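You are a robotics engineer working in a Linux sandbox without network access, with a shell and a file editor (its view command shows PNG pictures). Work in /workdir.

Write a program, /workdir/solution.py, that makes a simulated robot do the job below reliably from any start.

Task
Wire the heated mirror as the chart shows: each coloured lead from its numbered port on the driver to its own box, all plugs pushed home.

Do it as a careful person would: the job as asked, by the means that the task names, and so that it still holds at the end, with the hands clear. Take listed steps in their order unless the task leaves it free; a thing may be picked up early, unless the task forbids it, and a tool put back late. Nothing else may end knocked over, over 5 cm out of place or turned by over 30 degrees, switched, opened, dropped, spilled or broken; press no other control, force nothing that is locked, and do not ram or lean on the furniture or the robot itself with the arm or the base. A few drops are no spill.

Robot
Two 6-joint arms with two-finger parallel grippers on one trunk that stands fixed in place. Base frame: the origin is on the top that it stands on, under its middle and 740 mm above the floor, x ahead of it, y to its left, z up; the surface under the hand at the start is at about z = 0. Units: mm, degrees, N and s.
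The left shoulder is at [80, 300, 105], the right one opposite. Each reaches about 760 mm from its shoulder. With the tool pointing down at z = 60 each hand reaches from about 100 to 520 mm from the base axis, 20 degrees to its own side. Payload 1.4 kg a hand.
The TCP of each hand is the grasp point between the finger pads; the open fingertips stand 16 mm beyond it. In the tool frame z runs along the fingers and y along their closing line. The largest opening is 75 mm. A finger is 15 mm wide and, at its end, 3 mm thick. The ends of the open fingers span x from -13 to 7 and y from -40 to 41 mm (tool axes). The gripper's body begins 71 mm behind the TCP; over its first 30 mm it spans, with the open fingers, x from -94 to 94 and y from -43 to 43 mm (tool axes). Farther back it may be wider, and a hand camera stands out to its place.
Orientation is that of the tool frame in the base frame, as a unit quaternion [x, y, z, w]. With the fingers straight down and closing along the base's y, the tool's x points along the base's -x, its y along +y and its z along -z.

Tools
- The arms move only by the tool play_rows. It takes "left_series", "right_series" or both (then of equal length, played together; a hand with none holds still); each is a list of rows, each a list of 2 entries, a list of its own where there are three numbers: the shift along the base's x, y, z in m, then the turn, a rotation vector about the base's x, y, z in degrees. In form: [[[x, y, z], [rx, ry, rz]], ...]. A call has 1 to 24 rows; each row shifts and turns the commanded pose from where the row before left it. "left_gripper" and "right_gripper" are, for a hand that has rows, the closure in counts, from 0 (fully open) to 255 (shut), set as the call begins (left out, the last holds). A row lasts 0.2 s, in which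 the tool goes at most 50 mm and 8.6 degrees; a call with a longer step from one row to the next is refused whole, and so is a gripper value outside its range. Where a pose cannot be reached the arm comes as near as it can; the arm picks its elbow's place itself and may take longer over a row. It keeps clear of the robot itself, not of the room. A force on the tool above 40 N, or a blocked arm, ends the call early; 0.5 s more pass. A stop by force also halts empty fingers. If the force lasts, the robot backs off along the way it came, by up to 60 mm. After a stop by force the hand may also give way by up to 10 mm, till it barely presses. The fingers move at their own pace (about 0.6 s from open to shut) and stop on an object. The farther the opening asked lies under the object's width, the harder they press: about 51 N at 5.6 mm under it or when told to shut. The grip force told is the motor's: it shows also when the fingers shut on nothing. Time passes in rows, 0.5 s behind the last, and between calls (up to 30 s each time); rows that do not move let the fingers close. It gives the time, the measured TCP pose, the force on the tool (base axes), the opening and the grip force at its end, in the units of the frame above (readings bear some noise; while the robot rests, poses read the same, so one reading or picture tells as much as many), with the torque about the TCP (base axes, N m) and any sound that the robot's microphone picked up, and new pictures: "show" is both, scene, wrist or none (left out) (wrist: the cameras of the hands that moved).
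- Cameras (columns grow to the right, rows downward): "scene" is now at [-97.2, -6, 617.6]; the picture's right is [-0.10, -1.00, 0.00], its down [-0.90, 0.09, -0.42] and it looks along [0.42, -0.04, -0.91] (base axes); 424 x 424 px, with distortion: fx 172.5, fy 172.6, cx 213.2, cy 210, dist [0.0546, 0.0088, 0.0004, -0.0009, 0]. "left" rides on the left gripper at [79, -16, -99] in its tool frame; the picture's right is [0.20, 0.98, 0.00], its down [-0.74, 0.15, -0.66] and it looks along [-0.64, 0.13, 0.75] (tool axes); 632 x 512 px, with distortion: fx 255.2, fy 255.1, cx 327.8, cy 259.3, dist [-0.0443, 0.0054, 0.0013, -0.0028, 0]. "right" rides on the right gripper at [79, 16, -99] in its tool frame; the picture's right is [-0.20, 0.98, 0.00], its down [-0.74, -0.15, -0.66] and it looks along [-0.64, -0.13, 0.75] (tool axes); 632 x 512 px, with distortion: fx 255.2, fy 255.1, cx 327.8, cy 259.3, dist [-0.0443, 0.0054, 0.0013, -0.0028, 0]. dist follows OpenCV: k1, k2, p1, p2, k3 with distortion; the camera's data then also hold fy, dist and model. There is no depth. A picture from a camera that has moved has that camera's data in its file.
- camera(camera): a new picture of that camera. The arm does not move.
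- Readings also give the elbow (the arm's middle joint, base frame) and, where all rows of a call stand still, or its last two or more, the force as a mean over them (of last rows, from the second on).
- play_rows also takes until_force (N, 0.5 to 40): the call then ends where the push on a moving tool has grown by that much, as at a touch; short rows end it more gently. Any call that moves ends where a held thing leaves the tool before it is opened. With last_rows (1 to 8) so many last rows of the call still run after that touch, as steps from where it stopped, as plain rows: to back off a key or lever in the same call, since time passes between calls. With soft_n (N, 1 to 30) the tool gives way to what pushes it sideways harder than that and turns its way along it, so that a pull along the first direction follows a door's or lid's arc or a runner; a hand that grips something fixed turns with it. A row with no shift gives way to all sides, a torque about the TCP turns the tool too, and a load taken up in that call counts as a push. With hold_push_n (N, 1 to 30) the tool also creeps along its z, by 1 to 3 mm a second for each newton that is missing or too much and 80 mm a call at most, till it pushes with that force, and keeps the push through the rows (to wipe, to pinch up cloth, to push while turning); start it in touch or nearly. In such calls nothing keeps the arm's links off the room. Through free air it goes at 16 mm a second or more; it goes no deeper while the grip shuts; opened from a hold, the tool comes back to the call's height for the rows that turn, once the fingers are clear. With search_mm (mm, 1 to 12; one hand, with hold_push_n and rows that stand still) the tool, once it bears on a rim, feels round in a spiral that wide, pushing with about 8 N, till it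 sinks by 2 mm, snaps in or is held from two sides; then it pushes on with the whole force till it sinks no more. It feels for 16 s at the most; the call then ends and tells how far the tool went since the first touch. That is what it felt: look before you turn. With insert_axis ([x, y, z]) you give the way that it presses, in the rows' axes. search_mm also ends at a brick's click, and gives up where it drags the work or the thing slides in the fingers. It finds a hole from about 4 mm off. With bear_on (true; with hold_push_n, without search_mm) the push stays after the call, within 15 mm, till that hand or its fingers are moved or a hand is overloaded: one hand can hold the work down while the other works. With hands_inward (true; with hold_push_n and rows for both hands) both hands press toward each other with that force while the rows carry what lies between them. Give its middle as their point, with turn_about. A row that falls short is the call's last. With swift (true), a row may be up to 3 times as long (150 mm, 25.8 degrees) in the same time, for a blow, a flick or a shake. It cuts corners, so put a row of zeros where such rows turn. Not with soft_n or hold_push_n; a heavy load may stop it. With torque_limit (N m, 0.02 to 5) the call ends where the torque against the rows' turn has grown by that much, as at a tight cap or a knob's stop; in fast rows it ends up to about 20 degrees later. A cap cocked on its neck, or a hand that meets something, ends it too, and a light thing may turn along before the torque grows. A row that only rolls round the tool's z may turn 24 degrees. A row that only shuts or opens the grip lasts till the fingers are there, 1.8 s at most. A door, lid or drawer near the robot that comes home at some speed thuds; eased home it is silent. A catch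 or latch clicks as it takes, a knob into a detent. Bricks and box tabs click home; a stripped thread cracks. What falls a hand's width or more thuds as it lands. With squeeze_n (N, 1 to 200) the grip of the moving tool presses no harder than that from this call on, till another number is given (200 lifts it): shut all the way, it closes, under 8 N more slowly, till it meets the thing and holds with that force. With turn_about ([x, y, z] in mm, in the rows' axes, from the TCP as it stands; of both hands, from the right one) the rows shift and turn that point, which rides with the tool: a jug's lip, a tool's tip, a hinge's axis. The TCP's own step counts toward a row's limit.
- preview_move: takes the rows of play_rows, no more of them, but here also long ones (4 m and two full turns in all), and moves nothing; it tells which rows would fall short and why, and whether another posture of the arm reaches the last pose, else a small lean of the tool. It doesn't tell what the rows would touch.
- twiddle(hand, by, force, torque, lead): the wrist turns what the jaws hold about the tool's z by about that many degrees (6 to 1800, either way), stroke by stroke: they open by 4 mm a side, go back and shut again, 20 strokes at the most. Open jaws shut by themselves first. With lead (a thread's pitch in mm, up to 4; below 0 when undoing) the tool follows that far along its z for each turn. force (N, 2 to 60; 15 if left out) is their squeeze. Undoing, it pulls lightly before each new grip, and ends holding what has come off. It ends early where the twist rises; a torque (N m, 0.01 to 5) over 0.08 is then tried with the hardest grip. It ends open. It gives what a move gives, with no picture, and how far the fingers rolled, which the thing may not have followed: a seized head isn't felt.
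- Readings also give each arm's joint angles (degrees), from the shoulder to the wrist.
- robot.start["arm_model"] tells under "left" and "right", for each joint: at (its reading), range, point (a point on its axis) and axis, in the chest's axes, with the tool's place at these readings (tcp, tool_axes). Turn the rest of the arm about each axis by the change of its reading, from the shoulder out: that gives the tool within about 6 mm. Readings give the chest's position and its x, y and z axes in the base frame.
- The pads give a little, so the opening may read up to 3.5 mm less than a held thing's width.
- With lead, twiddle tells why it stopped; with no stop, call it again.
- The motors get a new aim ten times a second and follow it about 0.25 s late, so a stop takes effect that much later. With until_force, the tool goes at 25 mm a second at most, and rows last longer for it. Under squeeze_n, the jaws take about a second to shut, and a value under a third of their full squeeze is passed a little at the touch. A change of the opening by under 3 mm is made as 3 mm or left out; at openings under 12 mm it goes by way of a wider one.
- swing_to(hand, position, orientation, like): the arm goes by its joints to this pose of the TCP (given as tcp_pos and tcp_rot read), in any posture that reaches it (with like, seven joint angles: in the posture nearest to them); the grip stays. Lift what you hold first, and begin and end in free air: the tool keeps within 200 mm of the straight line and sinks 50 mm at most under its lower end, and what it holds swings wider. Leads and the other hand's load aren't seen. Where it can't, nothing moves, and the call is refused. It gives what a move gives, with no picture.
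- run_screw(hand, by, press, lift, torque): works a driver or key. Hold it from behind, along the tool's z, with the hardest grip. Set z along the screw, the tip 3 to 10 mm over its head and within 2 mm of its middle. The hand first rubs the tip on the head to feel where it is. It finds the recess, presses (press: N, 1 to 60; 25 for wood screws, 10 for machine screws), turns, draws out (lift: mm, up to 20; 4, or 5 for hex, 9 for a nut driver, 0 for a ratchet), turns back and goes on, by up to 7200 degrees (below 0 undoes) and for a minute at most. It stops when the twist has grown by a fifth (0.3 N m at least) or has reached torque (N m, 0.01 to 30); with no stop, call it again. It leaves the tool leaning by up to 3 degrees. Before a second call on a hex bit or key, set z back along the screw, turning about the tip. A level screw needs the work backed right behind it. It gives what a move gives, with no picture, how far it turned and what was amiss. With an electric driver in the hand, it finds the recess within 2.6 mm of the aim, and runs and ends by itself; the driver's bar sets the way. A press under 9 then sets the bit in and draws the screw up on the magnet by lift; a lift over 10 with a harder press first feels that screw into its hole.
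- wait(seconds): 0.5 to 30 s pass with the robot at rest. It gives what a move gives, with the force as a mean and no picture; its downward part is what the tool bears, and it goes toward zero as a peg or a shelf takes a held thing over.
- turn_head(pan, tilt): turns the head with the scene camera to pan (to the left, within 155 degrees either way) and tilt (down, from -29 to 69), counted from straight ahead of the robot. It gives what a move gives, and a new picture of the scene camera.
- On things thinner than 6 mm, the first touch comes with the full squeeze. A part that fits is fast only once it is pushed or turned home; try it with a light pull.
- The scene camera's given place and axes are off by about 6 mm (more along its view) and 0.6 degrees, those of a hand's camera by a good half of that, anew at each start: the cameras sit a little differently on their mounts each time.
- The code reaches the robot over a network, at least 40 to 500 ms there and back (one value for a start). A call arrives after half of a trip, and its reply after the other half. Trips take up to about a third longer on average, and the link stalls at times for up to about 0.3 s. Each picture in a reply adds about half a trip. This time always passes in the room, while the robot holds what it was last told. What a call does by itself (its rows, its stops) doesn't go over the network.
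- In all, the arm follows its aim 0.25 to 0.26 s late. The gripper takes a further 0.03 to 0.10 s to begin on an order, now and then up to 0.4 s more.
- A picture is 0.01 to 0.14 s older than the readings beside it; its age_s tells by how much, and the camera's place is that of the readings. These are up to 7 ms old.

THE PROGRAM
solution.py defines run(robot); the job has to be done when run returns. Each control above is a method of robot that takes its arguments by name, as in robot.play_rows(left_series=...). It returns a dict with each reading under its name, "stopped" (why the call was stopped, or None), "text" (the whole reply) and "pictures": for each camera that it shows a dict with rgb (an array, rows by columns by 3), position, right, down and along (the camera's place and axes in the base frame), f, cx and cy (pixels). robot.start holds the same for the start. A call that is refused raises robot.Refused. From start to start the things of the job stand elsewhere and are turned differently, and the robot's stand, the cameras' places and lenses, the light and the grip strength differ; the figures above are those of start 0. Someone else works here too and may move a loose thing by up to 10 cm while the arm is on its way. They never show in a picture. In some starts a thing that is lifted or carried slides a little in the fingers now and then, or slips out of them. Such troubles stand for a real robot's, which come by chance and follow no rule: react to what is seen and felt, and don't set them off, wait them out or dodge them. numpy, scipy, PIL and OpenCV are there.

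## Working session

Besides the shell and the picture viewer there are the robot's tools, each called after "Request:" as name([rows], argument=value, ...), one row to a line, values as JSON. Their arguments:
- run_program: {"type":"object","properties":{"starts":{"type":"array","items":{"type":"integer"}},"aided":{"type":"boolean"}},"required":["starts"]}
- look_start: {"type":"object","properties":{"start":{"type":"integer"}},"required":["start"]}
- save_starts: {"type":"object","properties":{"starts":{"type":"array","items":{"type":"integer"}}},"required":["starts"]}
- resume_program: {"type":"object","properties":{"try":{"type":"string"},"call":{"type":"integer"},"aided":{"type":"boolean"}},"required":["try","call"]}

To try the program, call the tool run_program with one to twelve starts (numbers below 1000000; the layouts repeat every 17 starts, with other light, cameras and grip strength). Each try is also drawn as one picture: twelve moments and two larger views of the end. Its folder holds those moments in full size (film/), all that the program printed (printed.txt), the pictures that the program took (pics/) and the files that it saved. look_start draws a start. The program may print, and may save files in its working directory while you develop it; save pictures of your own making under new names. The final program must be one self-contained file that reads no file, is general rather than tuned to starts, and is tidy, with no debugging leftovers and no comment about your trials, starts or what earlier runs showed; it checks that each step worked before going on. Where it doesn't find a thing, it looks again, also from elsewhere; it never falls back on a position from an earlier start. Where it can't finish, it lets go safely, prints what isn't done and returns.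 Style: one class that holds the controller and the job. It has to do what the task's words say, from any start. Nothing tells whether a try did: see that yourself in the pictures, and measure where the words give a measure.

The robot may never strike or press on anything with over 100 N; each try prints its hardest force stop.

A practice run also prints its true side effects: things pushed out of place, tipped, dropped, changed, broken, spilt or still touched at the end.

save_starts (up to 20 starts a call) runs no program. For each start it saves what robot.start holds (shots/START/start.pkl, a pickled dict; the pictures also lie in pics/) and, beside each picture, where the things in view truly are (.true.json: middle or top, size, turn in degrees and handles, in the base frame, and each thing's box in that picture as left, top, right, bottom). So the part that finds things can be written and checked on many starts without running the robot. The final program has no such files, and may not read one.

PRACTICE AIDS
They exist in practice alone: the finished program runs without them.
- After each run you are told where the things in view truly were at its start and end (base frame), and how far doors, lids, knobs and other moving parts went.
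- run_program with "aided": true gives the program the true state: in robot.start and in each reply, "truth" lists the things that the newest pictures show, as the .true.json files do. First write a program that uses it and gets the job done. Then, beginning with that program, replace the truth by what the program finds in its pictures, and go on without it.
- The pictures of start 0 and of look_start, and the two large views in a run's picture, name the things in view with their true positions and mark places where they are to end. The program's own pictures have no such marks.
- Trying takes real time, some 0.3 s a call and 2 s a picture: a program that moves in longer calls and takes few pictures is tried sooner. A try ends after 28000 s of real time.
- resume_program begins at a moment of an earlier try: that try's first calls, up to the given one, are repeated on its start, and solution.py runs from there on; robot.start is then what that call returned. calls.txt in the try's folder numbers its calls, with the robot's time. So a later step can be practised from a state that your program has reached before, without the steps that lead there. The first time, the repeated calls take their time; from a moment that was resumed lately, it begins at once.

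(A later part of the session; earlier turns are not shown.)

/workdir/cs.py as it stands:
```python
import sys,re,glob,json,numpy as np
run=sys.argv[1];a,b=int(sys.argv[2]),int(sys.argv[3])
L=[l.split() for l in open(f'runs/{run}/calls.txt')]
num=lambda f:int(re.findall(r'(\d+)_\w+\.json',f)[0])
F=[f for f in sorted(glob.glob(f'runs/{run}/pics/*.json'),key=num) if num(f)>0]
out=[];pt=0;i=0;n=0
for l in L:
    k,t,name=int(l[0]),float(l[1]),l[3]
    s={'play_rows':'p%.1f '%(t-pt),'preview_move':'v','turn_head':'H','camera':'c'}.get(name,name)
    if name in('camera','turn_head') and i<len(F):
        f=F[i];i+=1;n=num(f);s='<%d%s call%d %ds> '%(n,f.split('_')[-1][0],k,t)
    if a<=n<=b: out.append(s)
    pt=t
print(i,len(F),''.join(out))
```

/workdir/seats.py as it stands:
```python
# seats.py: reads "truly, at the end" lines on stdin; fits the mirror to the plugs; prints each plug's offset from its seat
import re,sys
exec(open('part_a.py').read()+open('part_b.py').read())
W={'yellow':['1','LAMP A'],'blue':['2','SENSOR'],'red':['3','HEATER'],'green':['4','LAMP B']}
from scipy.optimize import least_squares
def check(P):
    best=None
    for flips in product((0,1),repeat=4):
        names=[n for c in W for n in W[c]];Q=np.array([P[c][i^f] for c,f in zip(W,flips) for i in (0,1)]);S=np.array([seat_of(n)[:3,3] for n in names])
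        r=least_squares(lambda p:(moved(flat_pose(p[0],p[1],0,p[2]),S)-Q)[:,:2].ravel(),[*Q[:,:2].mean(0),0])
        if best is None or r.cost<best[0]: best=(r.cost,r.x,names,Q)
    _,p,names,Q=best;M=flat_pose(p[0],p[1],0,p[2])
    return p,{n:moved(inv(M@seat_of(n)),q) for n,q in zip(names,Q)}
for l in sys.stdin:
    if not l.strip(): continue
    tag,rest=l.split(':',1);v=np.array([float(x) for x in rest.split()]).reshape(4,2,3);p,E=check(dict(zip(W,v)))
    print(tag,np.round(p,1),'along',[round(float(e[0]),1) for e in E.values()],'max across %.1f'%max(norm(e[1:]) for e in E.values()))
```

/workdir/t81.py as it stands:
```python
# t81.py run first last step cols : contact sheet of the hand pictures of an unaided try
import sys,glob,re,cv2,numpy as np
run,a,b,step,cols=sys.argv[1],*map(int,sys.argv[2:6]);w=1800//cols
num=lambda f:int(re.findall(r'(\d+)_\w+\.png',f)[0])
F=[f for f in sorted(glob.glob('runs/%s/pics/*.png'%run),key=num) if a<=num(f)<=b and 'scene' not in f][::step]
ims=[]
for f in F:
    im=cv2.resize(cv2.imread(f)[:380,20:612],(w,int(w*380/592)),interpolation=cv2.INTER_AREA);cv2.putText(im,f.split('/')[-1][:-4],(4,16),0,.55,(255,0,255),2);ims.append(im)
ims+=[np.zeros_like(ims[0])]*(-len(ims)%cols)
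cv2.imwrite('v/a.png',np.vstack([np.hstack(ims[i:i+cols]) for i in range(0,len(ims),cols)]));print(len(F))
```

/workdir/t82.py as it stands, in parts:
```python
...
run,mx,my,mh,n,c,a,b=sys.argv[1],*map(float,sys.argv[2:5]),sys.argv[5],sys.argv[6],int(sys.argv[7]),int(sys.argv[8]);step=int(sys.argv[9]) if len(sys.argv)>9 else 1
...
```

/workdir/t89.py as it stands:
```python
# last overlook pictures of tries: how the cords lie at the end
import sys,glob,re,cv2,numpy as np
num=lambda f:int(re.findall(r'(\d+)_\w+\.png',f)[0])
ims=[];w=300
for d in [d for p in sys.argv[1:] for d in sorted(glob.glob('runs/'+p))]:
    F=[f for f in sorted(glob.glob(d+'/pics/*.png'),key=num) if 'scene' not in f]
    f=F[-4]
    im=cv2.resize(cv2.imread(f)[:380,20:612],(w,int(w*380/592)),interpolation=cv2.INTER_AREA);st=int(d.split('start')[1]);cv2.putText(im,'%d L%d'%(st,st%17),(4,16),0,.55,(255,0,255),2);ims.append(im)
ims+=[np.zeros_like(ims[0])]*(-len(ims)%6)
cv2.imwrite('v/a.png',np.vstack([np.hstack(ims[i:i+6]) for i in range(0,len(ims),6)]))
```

```bash
cd /workdir && export OMP_NUM_THREADS=1
cat > /tmp/ends.txt <<'E'
252: 377 -133 34 373 -41 34 239 -322 34 382 -175 34 382 -217 34 225 -90 34 392 -350 34 384 -259 34
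253: 344 93 34 345 184 34 198 -90 34 347 51 34 345 9 34 195 143 34 348 -125 34 345 -33 34
239: 357 -68 34 357 23 34 211 -251 34 360 -111 34 358 -152 34 208 -19 34 362 -286 34 358 -195 34
241: 355 -114 34 340 -24 34 243 -319 34 366 -156 34 371 -197 34 200 -91 34 397 -328 34 379 -239 34
242: 383 241 34 383 333 34 239 58 34 386 200 34 385 157 34 233 290 34 390 24 33 386 116 34
245: 392 -98 34 413 -9 34 211 -246 34 386 -140 34 376 -180 34 258 -18 34 350 -312 34 367 -222 33
249: 378 -84 34 373 7 34 242 -274 34 383 -126 34 384 -168 34 226 -42 34 394 -302 33 386 -210 34
255: 362 23 34 382 113 34 182 -126 34 356 -18 34 346 -59 34 227 103 34 322 -191 34 338 -101 34
261: 329 46 34 350 135 34 144 -98 34 322 4 34 310 -36 34 195 129 33 282 -167 33 301 -77 34
265: 291 67 34 284 158 33 159 -126 34 297 25 34 298 -17 34 138 105 34 312 -150 34 302 -59 34
269: 355 -135 34 351 -44 33 218 -325 34 360 -177 34 360 -219 34 203 -94 35 370 -352 34 362 -261 34
270: 344 93 34 345 184 34 197 -90 34 347 50 34 345 9 34 194 143 34 348 -125 34 345 -33 34
E
python seats.py < /tmp/ends.txt; cmp solution.py runs/049_start270/solution.py && echo same; python t89.py '049_*'; ls -la --time-style=full-iso runs/049_start*/printed.txt | awk '{print $7,$9}' | sort | sed -n '1p;$p'
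```

```text
252 [ 317.4 -200.     3.6] along [0.2, -0.3, 2.6, 1.7, -0.1, 0.4, -0.7, -0.5] max across 1.3
253 [281.5  28.6   0.8] along [-0.1, -0.1, 2.3, 2.3, -0.2, 0.3, -0.8, -1.2] max across 1.1
239 [ 294.5 -132.8    0.9] along [0.1, -0.6, 2.4, 1.6, -0.3, 0.0, -1.0, -0.7] max across 1.3
241 [ 304.9 -188.5   10.8] along [-0.4, -0.5, 2.6, 1.4, -0.2, 0.2, -0.1, -1.3] max across 1.3
242 [321.2 176.7   1.4] along [-0.1, 0.0, 1.9, 1.4, -0.2, 0.3, -0.3, -0.8] max across 1.2
245 [ 317.7 -147.8  -11.5] along [-0.6, 0.0, 1.9, 2.3, 0.0, 0.1, -0.5, -1.4] max across 1.4
249 [ 318.9 -151.7    3.9] along [0.1, -0.8, 2.2, 1.5, 0.3, 0.7, -0.6, -1.1] max across 1.1
255 [287.9 -26.9 -11. ] along [-0.3, -0.0, 1.6, 2.3, -0.4, 0.7, -0.2, -1.0] max across 1.2
261 [252.8  -2.1 -12.6] along [0.4, -0.7, 2.7, 2.0, -0.4, 0.2, -0.2, -1.4] max across 1.1
265 [233.3  -2.1   5.3] along [0.3, -0.6, 2.4, 1.4, -0.5, 0.2, -0.3, -0.9] max across 1.1
269 [ 295.5 -202.6    3.8] along [0.3, 0.1, 2.5, 1.8, -0.2, -0.7, -1.0, -1.2] max across 2.0
270 [281.2  28.5   0.8] along [0.1, 0.1, 2.6, 2.2, 0.0, 0.4, -0.5, -0.9] max across 1.3
same
04:57:25.852036806 runs/049_start241/printed.txt
05:07:39.809110996 runs/049_start261/printed.txt
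```

View /workdir/v/a.png

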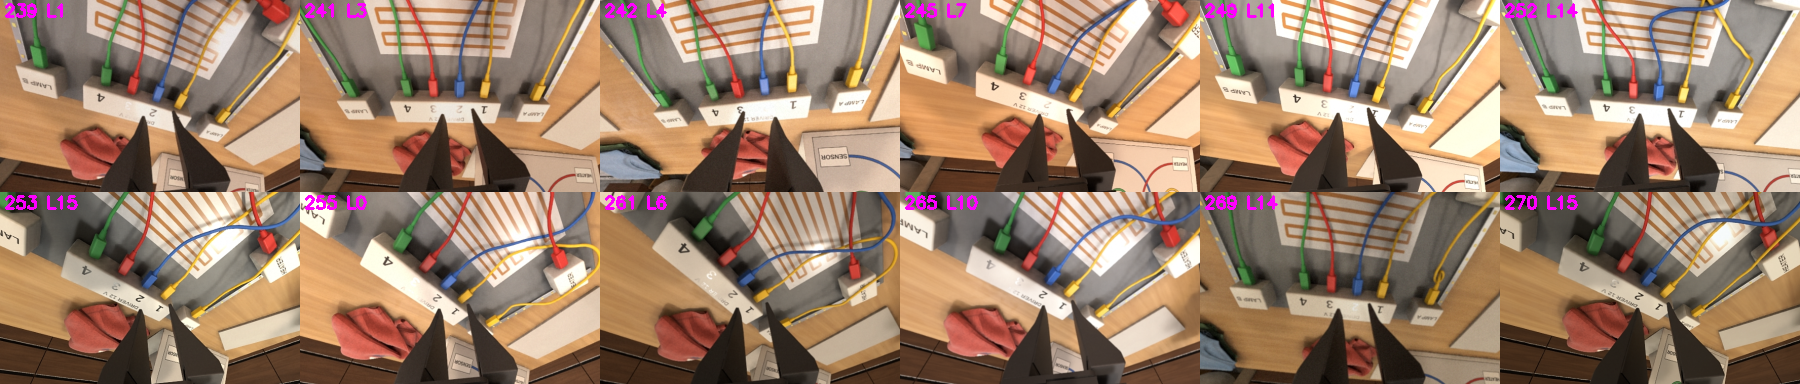

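```bash
cd /workdir && export OMP_NUM_THREADS=1 && cat t82.py; python cs.py 049_start269 0 3000 | fold -w 6000 | tail -c 5200; python t81.py 049_start269 0 3000 4 8
```

```text
# t82.py run mx my mh socket colour first last : zoomed crops of a socket, with the depth measured offline
import sys,glob,json,re
exec(open('final_v1.py').read())
from PIL import Image
np.set_printoptions(precision=1,suppress=True)
run,mx,my,mh,n,c,a,b=sys.argv[1],*map(float,sys.argv[2:5]),sys.argv[5],sys.argv[6],int(sys.argv[7]),int(sys.argv[8]);step=int(sys.argv[9]) if len(sys.argv)>9 else 1
num=lambda f:int(re.findall(r'(\d+)_\w+\.png',f)[0])
F=[f for f in sorted(glob.glob('runs/%s/pics/*.png'%run),key=num) if a<=num(f)<=b and 'scene' not in f][::step]
M=flat_pose(mx,my,0,mh);crops=[]
for f in F:
    pic=json.load(open(f[:-3]+'json'));pic['rgb']=np.array(Image.open(f).convert('RGB'));v=make_view(pic)
    p=moved(inv(v.pose)@M,seat_of(n)[:3,3]);u=project(v,p)
    if not(norm(p)<270 and 20<u[0]<610 and 20<u[1]<330): continue
    fit=fit_mirror(v,inv(v.pose)@M,39);v.camera=M@inv(fit.pose);d=MirrorWirer.depth_in(SimpleNamespace(mirror=M),v,c,n)
    u=project(v,moved(fit.pose if fit.share>.55 else inv(v.pose)@M,seat_of(n)[:3,3]))
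    im=cv2.resize(cv2.getRectSubPix(pic['rgb'][...,::-1].copy(),(120,100),(float(u[0]),float(u[1]))),None,fx=2.5,fy=2.5,interpolation=cv2.INTER_CUBIC)
    t='%d %d/%.2f d=%s'%(num(f),fit.good,fit.share,d if d is None else round(float(d),1));cv2.putText(im,t,(4,16),0,.55,(255,0,255),2);crops.append(im);print(t,end=' | ')
crops=crops[:24];crops+=[np.zeros_like(crops[0])]*(-len(crops)%6)
cv2.imwrite('v/a.png',np.vstack([np.hstack(crops[i:i+6]) for i in range(0,len(crops),6)]))
8l call193 390s> p1.7 p1.3 vp1.3 p1.3 p1.4 p1.2 p1.4 p1.3 p1.3 p1.3 p1.3 p1.0 <243l call207 406s> p1.6 <245l call209 408s> p1.8 p1.6 p1.3 p5.5 p2.1 p4.5 <253r call216 425s> p5.6 <255r call218 431s> p5.1 <257r call220 436s> p1.6 <259r call222 438s> p1.1 <261r call224 440s> p1.8 vp1.3 p1.3 p1.3 p1.3 p1.3 <270r call232 448s> p1.7 <272r call234 450s> p1.7 p1.6 p1.3 p3.9 <277r call239 459s> p6.8 <280r call241 466s> p5.2 <282r call243 471s> p1.8 <284r call245 473s> p1.8 vp1.3 p1.3 p1.3 p1.4 p1.3 p1.1 <293r call254 483s> p1.8 <295r call256 485s> p1.1 <297r call258 487s> vp5.7 p4.9 <302l call262 498s> p2.6 p1.4 <305r call265 503s> p1.4 <307r call267 504s> p1.8 vp5.1 <311r call271 512s> vp5.1 vp5.1 p1.5 p5.5 p2.9 p1.4 p3.5 vvvvvvvvvp2.1 <332r call291 543s> p7.6 <335r call293 551s> p5.4 <337r call295 557s> p1.7 <339r call297 559s> p1.0 <341r call299 560s> p1.1 <343r call301 561s> p1.1 <345r call303 562s> p1.7 p1.3 vp1.4 p1.3 p1.3 p1.4 p1.3 p1.3 p1.3 p1.3 p1.4 p1.2 <359r call317 579s> p1.6 <362r call319 581s> p1.7 p1.6 p1.3 p4.6 <367r call324 590s> p7.1 <369r call326 598s> p5.2 <371r call328 603s> p1.7 <373r call330 605s> p1.8 vp1.3 p1.3 p1.4 p1.3 p1.3 p1.3 <383r call339 615s> p1.9 <385r call341 617s> p1.2 <387r call343 618s> vp5.6 p2.1 <391l call347 627s> p2.6 p1.3 <394r call350 631s> p1.2 <396r call352 632s> p1.8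 vp5.3 vp5.1 p1.5 p5.5 p0.9 p1.4 p4.3 vvvvp2.2 <413r call368 664s> p7.0 <415r call370 671s> p5.5 <417r call372 677s> p1.5 <419r call374 678s> p1.1 <422r call376 680s> p1.1 <424r call378 681s> p1.6 p1.6 vp1.3 p1.3 p1.3 p1.3 p1.3 p1.3 p1.4 p1.4 p1.1 <437r call391 696s> p1.8 <439r call393 698s> p1.8 p1.5 p1.3 p2.7 <444r call398 706s> p9.1 p5.9 p3.1 <449l call402 724s> p6.2 <451l call404 730s> p2.4 <453l call406 733s> p1.2 <455l call408 734s> p1.7 vp1.2 p1.4 p1.3 p1.3 p1.3 <463l call416 743s> p1.8 <465l call418 745s> p1.2 <467l call420 747s> vp4.3 <470r call423 752s> p2.7 p1.3 <473l call426 756s> p1.4 <475l call428 757s> p1.1 <477l call430 759s> p1.2 <480l call432 760s> p1.5 vp5.1 <484l call436 767s> vp5.1 vp5.2 p1.4 p3.8 p1.3 p5.6 p1.3 vvvvvvvvp4.1 <504l call455 799s> p6.1 <506l call457 806s> p5.1 <508l call459 811s> p1.6 <510l call461 813s> p1.1 <512l call463 814s> p1.7 p1.3 vp1.3 p1.4 p1.3 p1.3 p1.3 p1.3 p1.3 p0.9 <524l call475 828s> p1.7 <526l call477 830s> p1.7 p1.5 p1.3 p5.5 p2.3 p4.6 <534r call484 847s> p8.4 p5.5 p4.9 <538l call488 866s> p5.2 <540l call490 871s> p1.7 <542l call492 873s> p1.1 <544l call494 874s> p1.8 vp1.3 p1.5 p1.3 p1.3 p1.3 p1.4 p1.3 p1.1 <556l call505 887s> p1.8 <558l call507 889s> p1.2 <560l call509 890s> vp3.5 <563r call512 895s> p2.6 p1.2 <566l call515 899s> p1.9 vp5.1 <570l call519 906s> vp5.1 vp5.1 p1.5 p3.3 p1.4 p5.5 p2.5 vvvvvvp4.1 <588l call536 938s> p7.4 <590l call538 946s> p5.2 <592l call540 951s> p1.5 <594l call542 953s> p1.1 <596l call544 954s> p1.6 p1.3 vp1.3 p1.3 p1.4 p1.2 p1.3 p1.4 p1.3 p1.3 p1.3 p1.8 <610l call558 971s> p1.7 <612l call560 973s> p1.8 p1.5 p1.3 p5.5 p2.5 p4.4 <620r call567 990s> p6.7 <622r call569 997s> p5.1 <624r call571 1003s> p1.7 <626r call573 1005s> p1.7 vp1.3 p1.3 p1.4 p1.1 <633r call580 1012s> p1.8 <635r call582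 1014s> p1.2 <637r call584 1015s> vp5.8 p2.7 <641l call588 1025s> p2.4 p1.4 <644r call591 1029s> p1.3 <646r call593 1030s> p1.2 <648r call595 1032s> p1.1 <650r call597 1033s> p1.2 <652r call599 1034s> p1.2 <655r call601 1036s> p1.8 vp5.1 <659r call605 1043s> vp5.1 vp5.1 p1.5 p5.5 p1.3 p1.4 p5.5 p1.3 vvvvvvvp2.5 <678r call624 1076s> p7.6 <680r call626 1084s> p5.3 <682r call628 1089s> p1.6 <685r call630 1091s> p1.0 <687r call632 1093s> p1.6 p1.3 vp1.4 p1.3 p1.4 p1.4 p1.3 p1.3 p1.3 p1.3 p1.3 p1.1 <701r call646 1109s> p1.9 <703r call648 1111s> p1.8 p1.5 p1.3 p4.5 <708r call653 1120s> p7.4 <710r call655 1128s> p5.4 <712r call657 1134s> p1.6 <714r call659 1136s> p1.7 vp1.3 p1.3 p1.3 p1.3 p1.3 p1.4 p1.1 <724r call669 1147s> p1.8 <727r call671 1149s> p1.2 <729r call673 1150s> vp5.6 p3.1 <733l call677 1160s> p2.5 p1.4 <736r call680 1164s> p1.4 <738r call682 1165s> p2.0 vp5.1 <742r call686 1173s> vp5.1 <745r call689 1179s> vp5.1 vp3.0 p1.5 p5.5 p1.7 p1.3 p3.7 vvvvvp2.4 <761r call705 1206s> p6.2 <764r call707 1213s> p5.1 <766r call709 1218s> p1.6 <768r call711 1220s> p1.1 <770r call713 1221s> p1.6 p1.4 vp1.3 p1.3 p1.3 p1.3 p1
.4 p1.3 p1.3 p1.3 p1.4 p1.3 p1.1 <785r call728 1239s> p1.8 <787r call730 1241s> p1.2 <789r call732 1242s> vp5.5 p2.6 <793l call736 1251s> p2.6 p1.3 <796r call739 1255s> p1.4 <798r call741 1257s> p1.1 <800r call743 1258s> p1.2 <802r call745 1260s> p1.8 vp5.1 <806r call749 1267s> vp5.1 <809r call752 1273s> vp5.1 <813r call755 1279s> p2.3 <815r call757 1281s> p2.9 p1.6 p1.1 <819r call761 1287s> p1.8 vp5.1 <823r call765 1294s> vp5.2 <826r call768 1301s> vp2.7 <829r call771 1306s> p3.4 <831r call773 1310s> p2.7 <833r call775 1312s> p2.9 p1.6 p1.2 <837r call779 1318s> p1.2 <839r call781 1320s> p1.4 <841r call783 1321s> p1.7 vp5.1 <845r call787 1329s> vp5.1 vp5.0 p1.5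 p5.5 p1.2 p1.3 p4.9 <856r call797 1354s> <857s call798 1357s> <858r call799 1357s> p3.6 <860r call801 1361s> p2.3 <862r call803 1364s> p1.7 <864r call805 1366s> p2.0 <866r call807 1368s> p1.9 <868r call809 1370s> p2.4 <870r call811 1373s> p2.4 <872r call813 1375s> p5.0 
54
```

View /workdir/v/a.png

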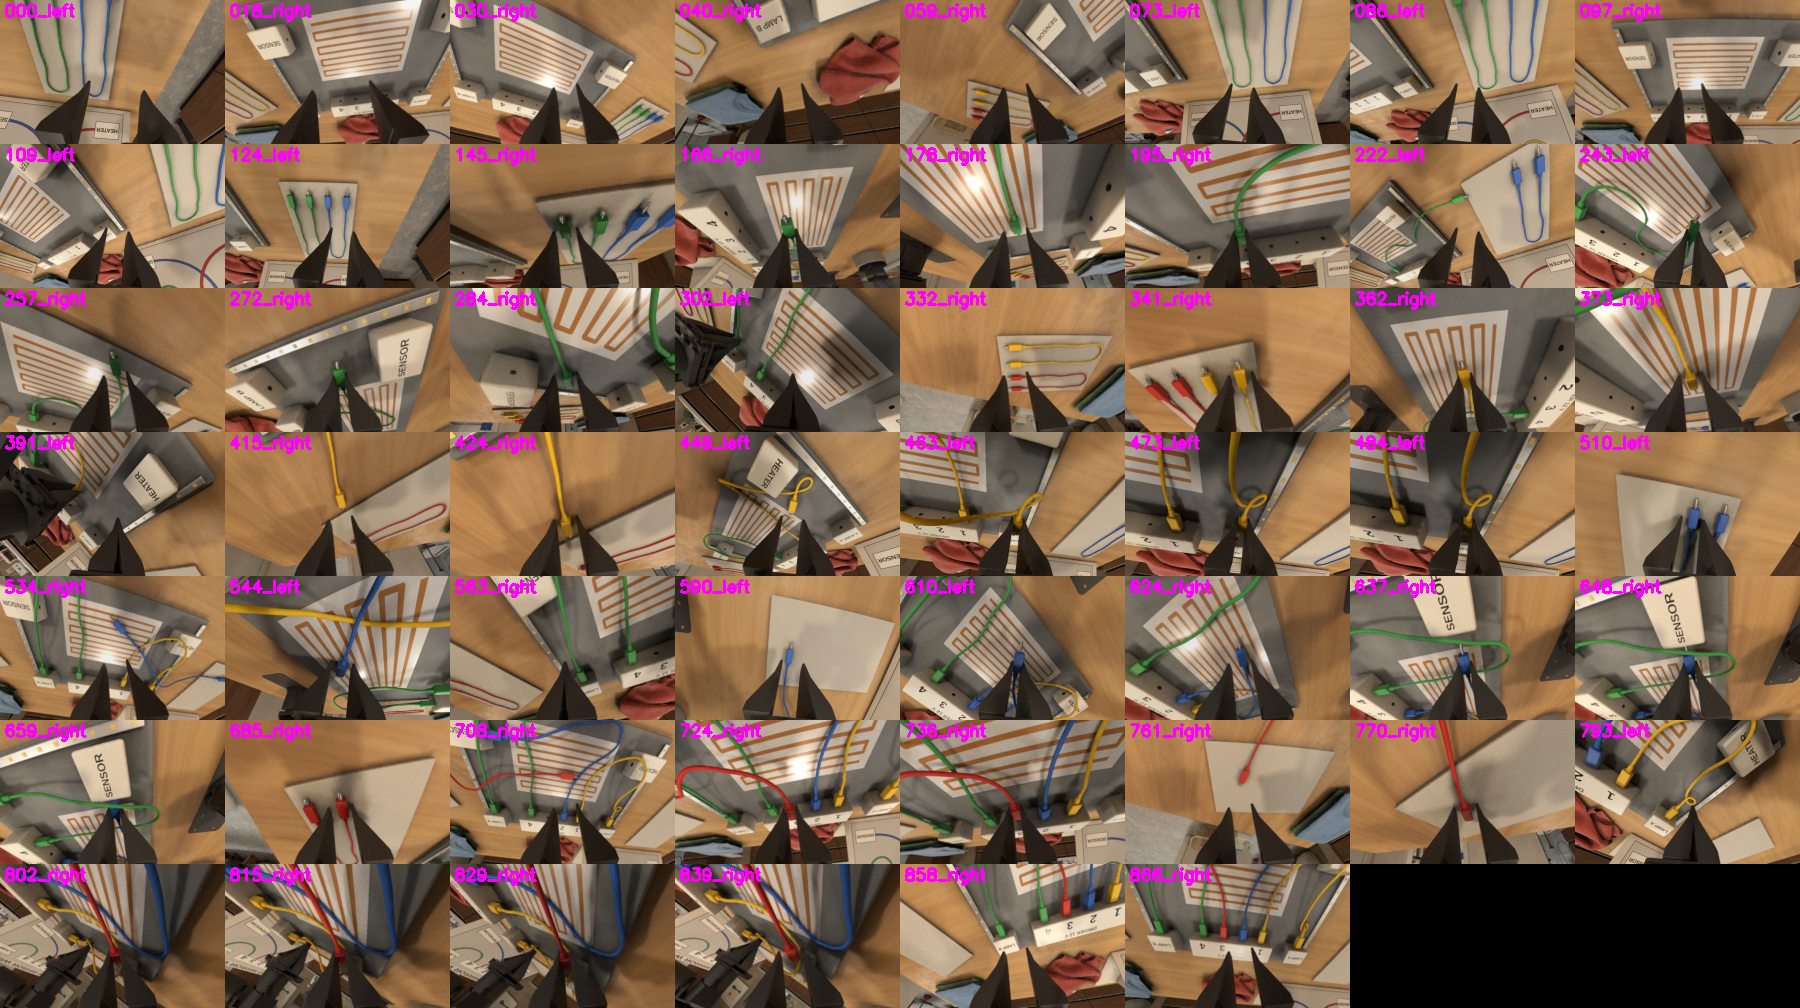

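```bash
cd /workdir && export OMP_NUM_THREADS=1 && sed -i "s/final_v1.py/final_v3.py/" t82.py && python t82.py 049_start269 295.5 -202.6 3.8 HEATER red 796 900; cp v/a.png v/b.png; echo; ls runs/049_start252/pics | grep png | sort -n | tail -9 | tr '\n' ' '; python t82.py 049_start252 317.4 -200 3.6 HEATER red 850 999; python - <<'E'
import cv2,numpy as np
cv2.imwrite('v/a.png',np.vstack([cv2.imread('v/b.png'),cv2.imread('v/a.png')]))
E
```

```text
796 53/0.24 d=None | 798 68/0.42 d=None | 800 72/0.31 d=None | 802 58/0.28 d=None | 806 62/0.31 d=None | 809 62/0.31 d=None | 813 54/0.29 d=None | 815 42/0.21 d=None | 819 78/0.37 d=None | 823 48/0.23 d=None | 826 66/0.33 d=None | 829 92/0.44 d=None | 831 86/0.41 d=None | 833 99/0.45 d=None | 837 82/0.46 d=None | 839 76/0.42 d=None | 841 88/0.46 d=None | 845 87/0.44 d=None | 870 286/0.83 d=1.0 | 
846_right.png 857_right.png 859_right.png 861_right.png 863_right.png 865_right.png 867_right.png 869_right.png 871_right.png 869 269/0.82 d=-0.5 | 
```

View /workdir/v/a.png

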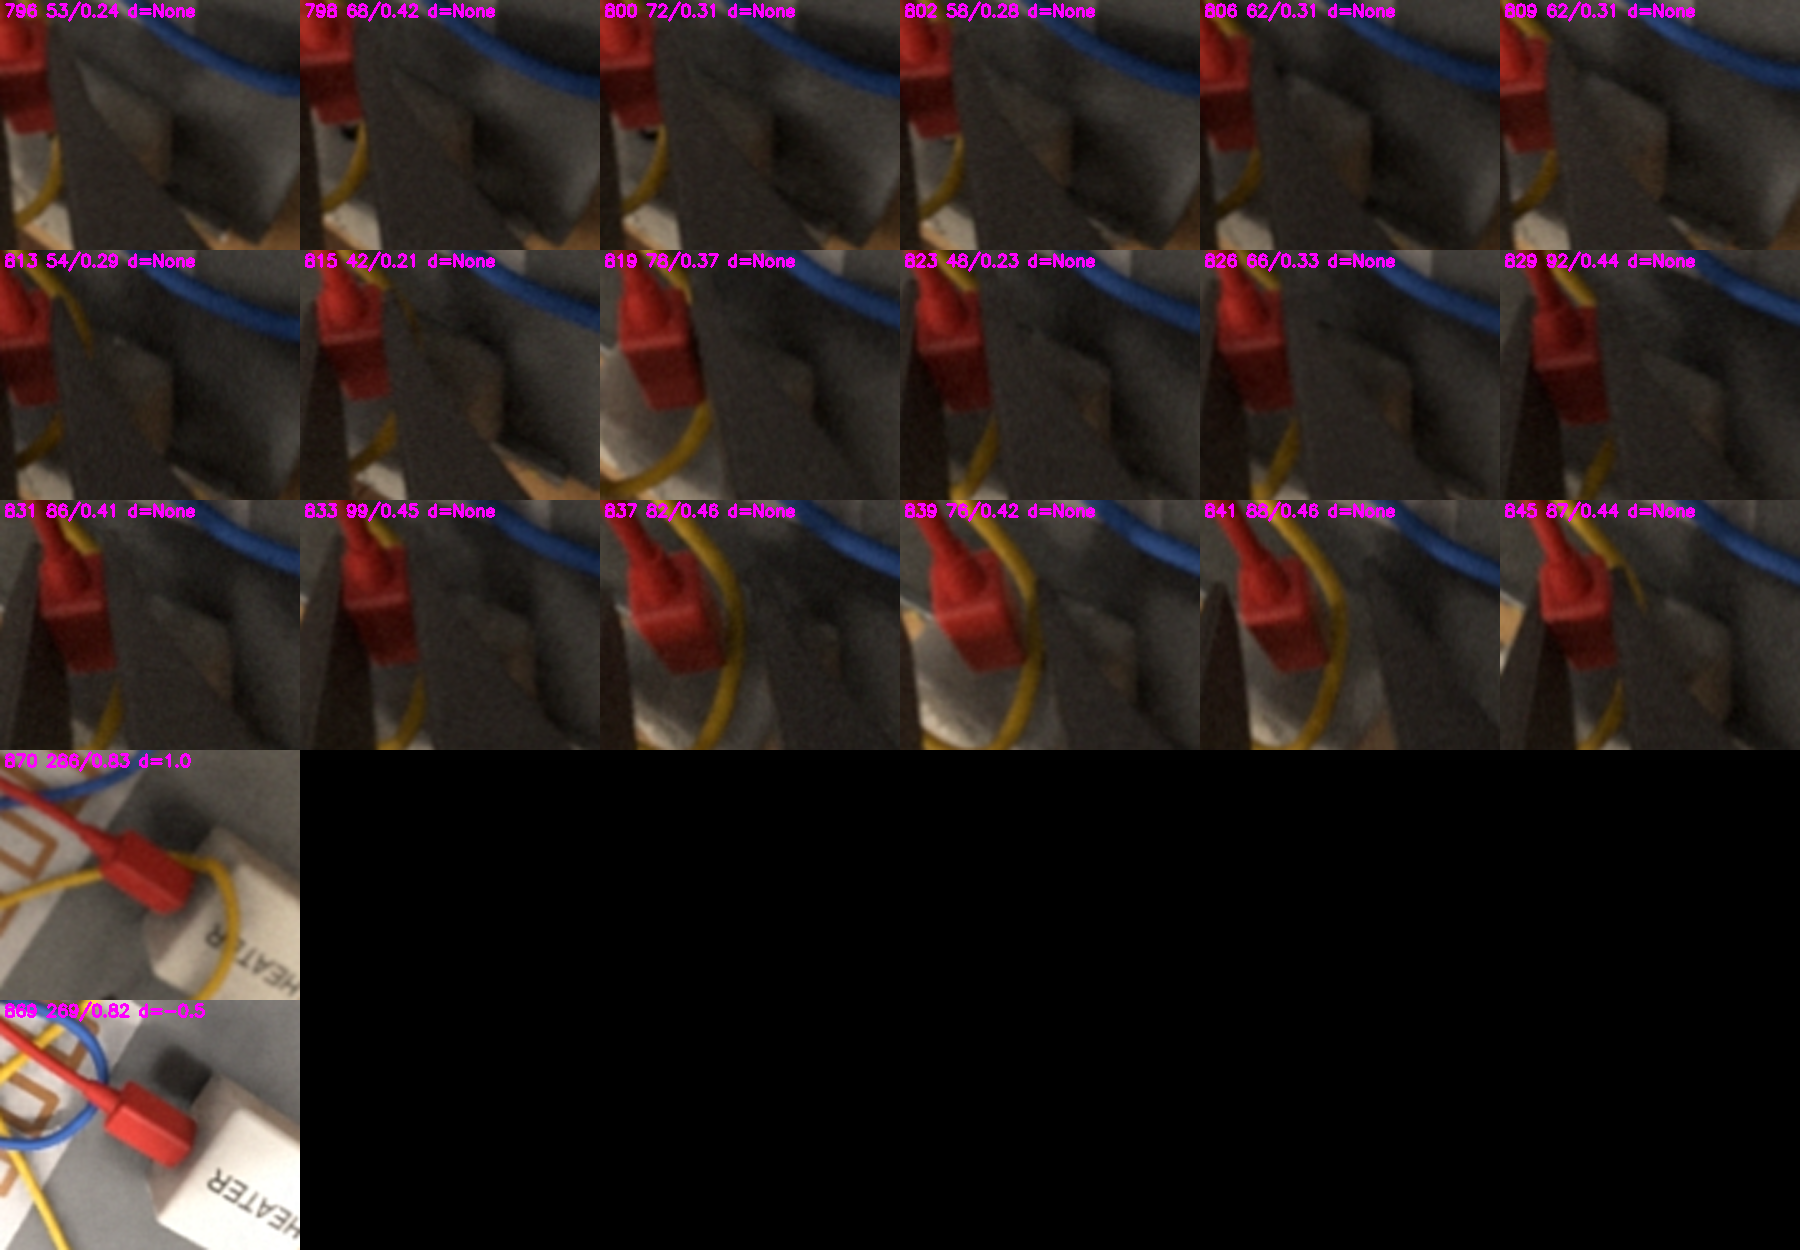

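```bash
cd /workdir && cmp solution.py final_v3.py && echo same && wc -l solution.py && python -m py_compile solution.py && echo compiles && grep -nE "open\(|pickle|imread|imwrite|np\.load|np\.save|truth|TODO|debug|start [0-9]|trial" solution.py; grep -nE "^(class|def|import|from) " solution.py; ls -d */ | head -50
```

```text
same
1990 solution.py
compiles
476:        trials = np.random.default_rng(0).normal(0, (3, 3, 3, 12, 12, 12), (450, 6))
477:        starts += [turned(*trial[:3]) @ shifted(*trial[3:]) @ guess for trial in trials]
965:            trial = tool_pose(hand, np.linspace(start, end, 9))
967:                                    for a, b in zip(trial, trial[1:])))
8:import re
9:from collections import Counter
10:from itertools import islice, product
11:from types import SimpleNamespace
13:import cv2
14:import numpy as np
15:from numpy.linalg import inv, norm
16:from scipy.sparse.csgraph import connected_components, dijkstra
17:from scipy.spatial import ConvexHull, cKDTree
18:from scipy.spatial.transform import Rotation
42:def frame(rotation=None, place=(0, 0, 0)):
50:def shifted(x=0.0, y=0.0, z=0.0):
54:def turned(x=0.0, y=0.0, z=0.0):
59:def spun(axis, angles):
69:def flat_pose(x, y, z, heading):
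73:def turn_of(pose):
77:def heading_of(vector):
81:def wrapped(angle):
85:def moved(pose, points):
89:def points_of(poses, points):
94:def pitch_of(pose):
98:def unrolled(pose):
103:def socket_pose(name):
108:def box_corners(low, high):
112:def hidden(solids, points, eye):
149:def arm_base(hand):
153:def links_of(hand, joints):
163:def tool_pose(hand, joints):
167:def joints_for(hand, poses):
186:def loaded(hand, joints, point, force):
194:def room_in(joints):
199:def arm_balls(hand, joints):
205:def ball_clearance(balls, other, radii):
211:def body_clearance(hand, tools):
221:def grey_in(rgb, cast):
239:def make_view(picture, cast=None):
250:def project(view, points):
261:def rays_of(view, camera, pixels):
267:def on_plane(view, camera, pixels, height):
274:def sample(image, pixels, outside=0.0):
281:def colour_mask(view, colour):
295:def colour_strength(view, colour):
305:def edge_samples(start, end, rising, channel, count):
311:def rounded_box_outline(low, high, fillet, eye, spacing):
330:def find_edges(view, image, outline, pose, reach):
358:def fit_outline(view, image, outline, pose, reaches, doubt, anchor=None):
399:def gripper_solids(tool, gap):
404:def fit_fingers(view, guess, gap):
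420:def mirror_markings():
449:def box_solids(pose):
454:def mirror_outline(view, pose):
465:def mirror_image(view):
470:def fit_mirror(view, guess, spread):
485:def spot_mirror(view):
518:def taper(start, end, start_radius, end_radius):
525:def covered(view, pose, solid, pixels, margin):
531:def plug_outline(view, pose, colour):
541:def fit_plug(view, colour, guess, doubt, reaches=(5, 4, 3, 2, 1.5)):
551:def plug_likeness(view, colour, pose, slack):
575:def height_of(pose):
580:def resting(view, pose, ground):
586:def steadied(view, sightings):
593:def fit_lying(view, colour, guess, ground, doubt):
610:def find_plugs(view, colour, grounds):
645:def in_line(view, pose, other):
651:def crossing(sight, other):
659:def coloured_points(view, colour):
665:def trace_cord(points, plug, lengths):
683:def spot_plugs(view, colour, mirror):
702:def drawn_lines(view, colour):
730:def read_chart(view):
751:def grip_on(forward, tilt, back):
794:def seat_of(name):
799:def box_distance(points):
804:def cell_distance(taken, points):
811:def shortfall(value, wanted):
815:def holding_force(push, touch=1.0):
820:def windings(joints, plugs, middle):
830:def waiting_joints(push):
835:def push_aims(push, shares, nods):
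847:def brace_aims(push, joints, shares, touches):
853:def rows_along(path):
877:class Setback(Exception):
881:def cheapest(choices):
885:class MirrorWirer:
1989:def run(robot):
__pycache__/
pics/
runs/
shots/
start0/
v/
```

```bash
cd /workdir && grep -n "HOME_WITHIN" solution.py && cat seats.py | head -80
```

```text
872:HOME_WITHIN = 1.0
1941:            if measured and np.median(measured) < HOME_WITHIN:
# seats.py: reads "truly, at the end" lines on stdin; fits the mirror to the plugs; prints each plug's offset from its seat
import re,sys
exec(open('part_a.py').read()+open('part_b.py').read())
W={'yellow':['1','LAMP A'],'blue':['2','SENSOR'],'red':['3','HEATER'],'green':['4','LAMP B']}
from scipy.optimize import least_squares
def check(P):
    best=None
    for flips in product((0,1),repeat=4):
        names=[n for c in W for n in W[c]];Q=np.array([P[c][i^f] for c,f in zip(W,flips) for i in (0,1)]);S=np.array([seat_of(n)[:3,3] for n in names])
        r=least_squares(lambda p:(moved(flat_pose(p[0],p[1],0,p[2]),S)-Q)[:,:2].ravel(),[*Q[:,:2].mean(0),0])
        if best is None or r.cost<best[0]: best=(r.cost,r.x,names,Q)
    _,p,names,Q=best;M=flat_pose(p[0],p[1],0,p[2])
    return p,{n:moved(inv(M@seat_of(n)),q) for n,q in zip(names,Q)}
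for l in sys.stdin:
    if not l.strip(): continue
    tag,rest=l.split(':',1);v=np.array([float(x) for x in rest.split()]).reshape(4,2,3);p,E=check(dict(zip(W,v)))
    print(tag,np.round(p,1),'along',[round(float(e[0]),1) for e in E.values()],'max across %.1f'%max(norm(e[1:]) for e in E.values()))
```

```bash
cd /workdir && sed -n 1770,1990p solution.py
```

```text
        for force in forces:
            while not self.push(name, force, rocking if force > 20 else 0):
                if len(self.spent_braces) > 2:
                    raise Setback('the arms have no room to push')
                self.brace(name)
            stopped = self.state['stopped']
            if 'snap' not in self.sounds:
                self.watch((13, 39))
            if 'snap' in self.sounds and not stopped:
                self.push(name, max(force, LAST_PUSH), -rocking)
            if 'snap' in self.sounds or stopped or self.tip_before(name)[0] < 2 or not self.held.secure:
                break
        return 'snap' in self.sounds

    def withdraw(self, name):
        """Pulls lightly on the plug. Tells whether it came away; if not, the pull is let up again."""
        def place():
            return moved(inv(self.mirror @ socket_pose(name)), self.tool(self.held.hand)[:3, 3])[0]

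        start, depth = place(), np.clip(self.tip_before(name)[0], -3, PIN_LENGTH[self.held.colour])
        pulls = [max(depth, 0) + 15] + [10] * int(depth < 3)
        for pull in pulls:
            self.slide(-pull, 4.0)
            if self.watch((0, 13, 39)) and start - place() > depth + 5:
                self.held.socket = None
                return True
        self.slide(sum(pulls) - (start - place()), 4.0)
        return False

    def note_miss(self, name, depth):
        """The pin has met the box's face when it seemed this deep in. That tells how far from the camera it is held."""
        held = self.held
        slope = (inv(self.mirror @ socket_pose(name)) @ self.tool(held.hand) @ held.taken)[0, :3] @ held.sight
        change = np.clip(-depth * slope / (slope ** 2 + 0.05), -8, 8) * (1.0 if depth < 2 else 0.5)
        held.felt += change
        held.pose = held.taken @ shifted(*change * held.sight) @ inv(held.taken) @ held.pose

    def insert(self, name):
        """Takes the held plug to its socket and pushes it home. If that fails, it is still held.

        One that has snapped in before but stands out a little is just pressed again.
        """
        hand, colour, move = self.held.hand, self.held.colour, self.held.move
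        if not (self.held.socket or self.bring_before(name)):
            return False
        self.brace(name)
        self.sounds = ''
        if self.held.socket and name in self.snapped:
            self.drive_home(name, TRIES[1][1], ROCKING)
            return True
        for count, (aside, forces) in enumerate(TRIES):
            if not self.held.socket:
                if not self.line_up(name, aside):
                    return False
                self.held.socket = name
                self.slide(4 - self.tip_before(name)[0], 2.0)
            if self.drive_home(name, forces, ROCKING * (-1) ** count):
                return True
            depth = self.tip_before(name)[0]
            if self.withdraw(name):
                self.note_miss(name, depth)
                self.sounds = ''
            else:
                self.let_go(hand)
                self.grasp(colour, self.hanging_in(name, move.lean), move, name)
        return False

    # ---- the job itself

    def fetch(self, colour, name):
        """Finds a loose plug of a lead and takes it with the grip that suits it best. Tells whether it is held."""
        found = self.seek(colour)
        if found is None:
            self.tow(colour, self.cord_end(colour))
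            return False
        plug = found.pose
        if colour not in self.carried:
            self.origins[colour] = plug
        if not self.on_glass(plug[:3, 3]):
            self.gone_for[colour].append(plug[:2, 3])
        self.last_seen[colour] = plug[:3, 3]
        move, sightings = cheapest(self.plan(colour, plug, name)), [plug]
        while np.isfinite(move.cost) and sum(self.fumbles.values()) < FUMBLES_ALLOWED:
            self.fumbles[move.index] += 1
            expected, (view, plug) = plug, self.hover(colour, plug, move, found.sight)
            if plug is None:
                return False
            unturned = expected[:3, 0] @ plug[:3, 0] > 0.8
            sightings = sightings + [plug] if unturned else [plug]
            moves = self.plan(colour, steadied(view, sightings), name)
            move = moves[move.index]
            if unturned and move.cost < cheapest(moves).cost + 1.2 * sum(self.fumbles.values()):
                return self.take(colour, sightings, move)
            move = cheapest(moves)
        self.tow(colour, plug)
        return False

    def resume(self, colour, name):
        """Goes back to the plug that was left part way in a socket."""
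        move = cheapest(self.plan(colour, self.hanging_in(name), name))
        if np.isinf(move.cost):
            raise Setback(f'no hand can push the plug in {name}')
        self.fumbles[move.index] += 1
        before = shifted(z=50) @ self.hanging_in(name, move.lean) @ shifted(-35)
        self.travel(move.hand, before @ move.grip, closure=OPEN)
        if not self.look_at_mirror(move.hand).registered:
            return False
        above = shifted(z=20) @ self.hanging_in(name, move.lean) @ move.grip
        self.go(move.hand, self.eased(move.hand, shifted(z=20) @ above), self.eased(move.hand, above), pace=20.0)
        self.look(move.hand, (0, 13))
        self.grasp(colour, self.hanging_in(name, move.lean), move, name)
        return True

    def advance(self, colour, name):
        """Moves a plug of a lead a step on: into its socket, or to where a better grip can take it."""
        self.spent_braces = []
        self.weigh_endings(name)
        if not (self.resume if name in self.hanging else self.fetch)(colour, name):
            return
        move = self.held.move
        self.fumbles.clear()
        self.failures[name, move.index] += move.ends
        if move.ends and self.held.secure and self.insert(name):
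            self.held, self.laid, self.seated[name] = None, [], colour
            self.snapped.add(name)
            self.expect_other_end(colour, name)
            self.release(move.hand)
        else:
            self.put_down()

    def expect_other_end(self, colour, name):
        """The lead's other plug has stayed where the lead lay, or has been drawn along as far as the cord needs."""
        tail = moved(self.mirror @ seat_of(name), (-50, 0, 0))
        way = self.origins[colour][:3, 3] - tail
        self.last_seen[colour] = tail + way * min(1.0, (CORD_LENGTH - 20) / norm(way))

    def empty_hands(self):
        """Lets go of whatever is between the fingers, also if a stop has cut the taking of it short."""
        for hand in [self.held.hand] if self.held else [hand for hand in SIDES if 0.7 < self.gap(hand) < 26]:
            self.release(hand)

    def recover(self):
        """Puts down what is held and takes both hands away, as far as each of these steps is possible."""
        for step in (lambda: self.held and self.put_down(), self.empty_hands,
                     lambda: self.park('left'), lambda: self.park('right'), lambda: self.park('left')):
            try:
                step()
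            except Setback as setback:
                print(f'Setback: {setback}')

    def wire(self, colour):
        """Plugs in a lead, first at the driver, then at its box."""
        setbacks = 0
        for _ in range(16):
            names = [name for name in self.wiring[colour] if name not in self.seated]
            if not names or setbacks > 5 or self.state['time'] > TIME_ALLOWED:
                return
            try:
                self.advance(colour, names[0])
            except (Setback, ValueError) as setback:
                print(f'Setback: {setback}')
                setbacks += 1
                self.recover()

    def looks_home(self, name):
        """Whether the plug in this socket is home. If one picture does not show that, it is seen from elsewhere too."""
        depths = []
        for offset in ((0, 0, 0), (-45, 25, 0), (-45, -25, 0)):
            view = self.overlook(moved(self.mirror @ seat_of(name), offset))
            depths += [self.depth_in(view, self.seated[name], name)] if view.registered else []
            measured = [depth for depth in depths if depth is not None]
            if measured and np.median(measured) < HOME_WITHIN:
                return True
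        return not depths

    def inspect(self):
        """Looks at each plug that was pushed home. One that is no longer so counts as loose again."""
        for name in sorted(self.seated, key=lambda name: SOCKETS[name][1]):
            if not self.looks_home(name):
                self.last_seen[self.seated.pop(name)] = (self.mirror @ seat_of(name))[:3, 3]
                self.hanging[name] = 2.0

    def survey(self):
        """Finds the chart, the mirror and the leads. The nearest leads come first, so none is drawn across another."""
        self.find_wiring()
        scene = self.find_mirror()
        self.last_seen = {colour: place for colour in COLOURS for place in spot_plugs(scene, colour, self.mirror)[:1]}
        distances = {}
        for colour in sorted(COLOURS, key=lambda colour: self.last_seen.get(colour, (0, 0))[1]):
            try:
                found = self.seek(colour)
            except Setback as setback:
                print(f'Setback: {setback}')
                continue
            if found:
                self.last_seen[colour] = found.pose[:3, 3]
                distances[colour] = norm(self.last_seen[colour] - self.mirror[:3, 3])
        self.order.sort(key=lambda colour: distances.get(colour, np.inf))

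    def work(self):
        """Plugs in all leads and inspects them, and again while a plug is not home."""
        for _ in range(6):
            for colour in self.order:
                self.wire(colour)
            self.inspect()
            if len(self.seated) == len(SOCKETS) or self.state['time'] > TIME_ALLOWED:
                return

    def run(self):
        try:
            self.survey()
            self.work()
        except (Setback, ValueError) as setback:
            print(f'Given up: {setback}')
        self.recover()
        missing = [name for name in SOCKETS if name not in self.seated]
        print(f'Not done: no plug is home in {", ".join(missing)}.' if missing else 'All plugs are home.')


def run(robot):
    MirrorWirer(robot).run()
```

```bash
cd /workdir && ls runs | tail -30; d=$(ls -d runs/049*269* | head -1); echo $d; cat $d/printed.txt | tail -60; grep -n -i -E "click|snap|sound" $d/calls.txt | head -40
```

```text
045_start227
045_start230
045_start231
045_start235
046_start74
047_start74
048_start238
048_start240
048_start243
048_start244
048_start246
048_start247
048_start248
048_start250
048_start251
048_start252
048_start253
048_start254
049_start239
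049_start241
049_start242
049_start245
049_start249
049_start252
049_start253
049_start255
049_start261
049_start265
049_start269
049_start270
runs/049_start269
All plugs are home.
```

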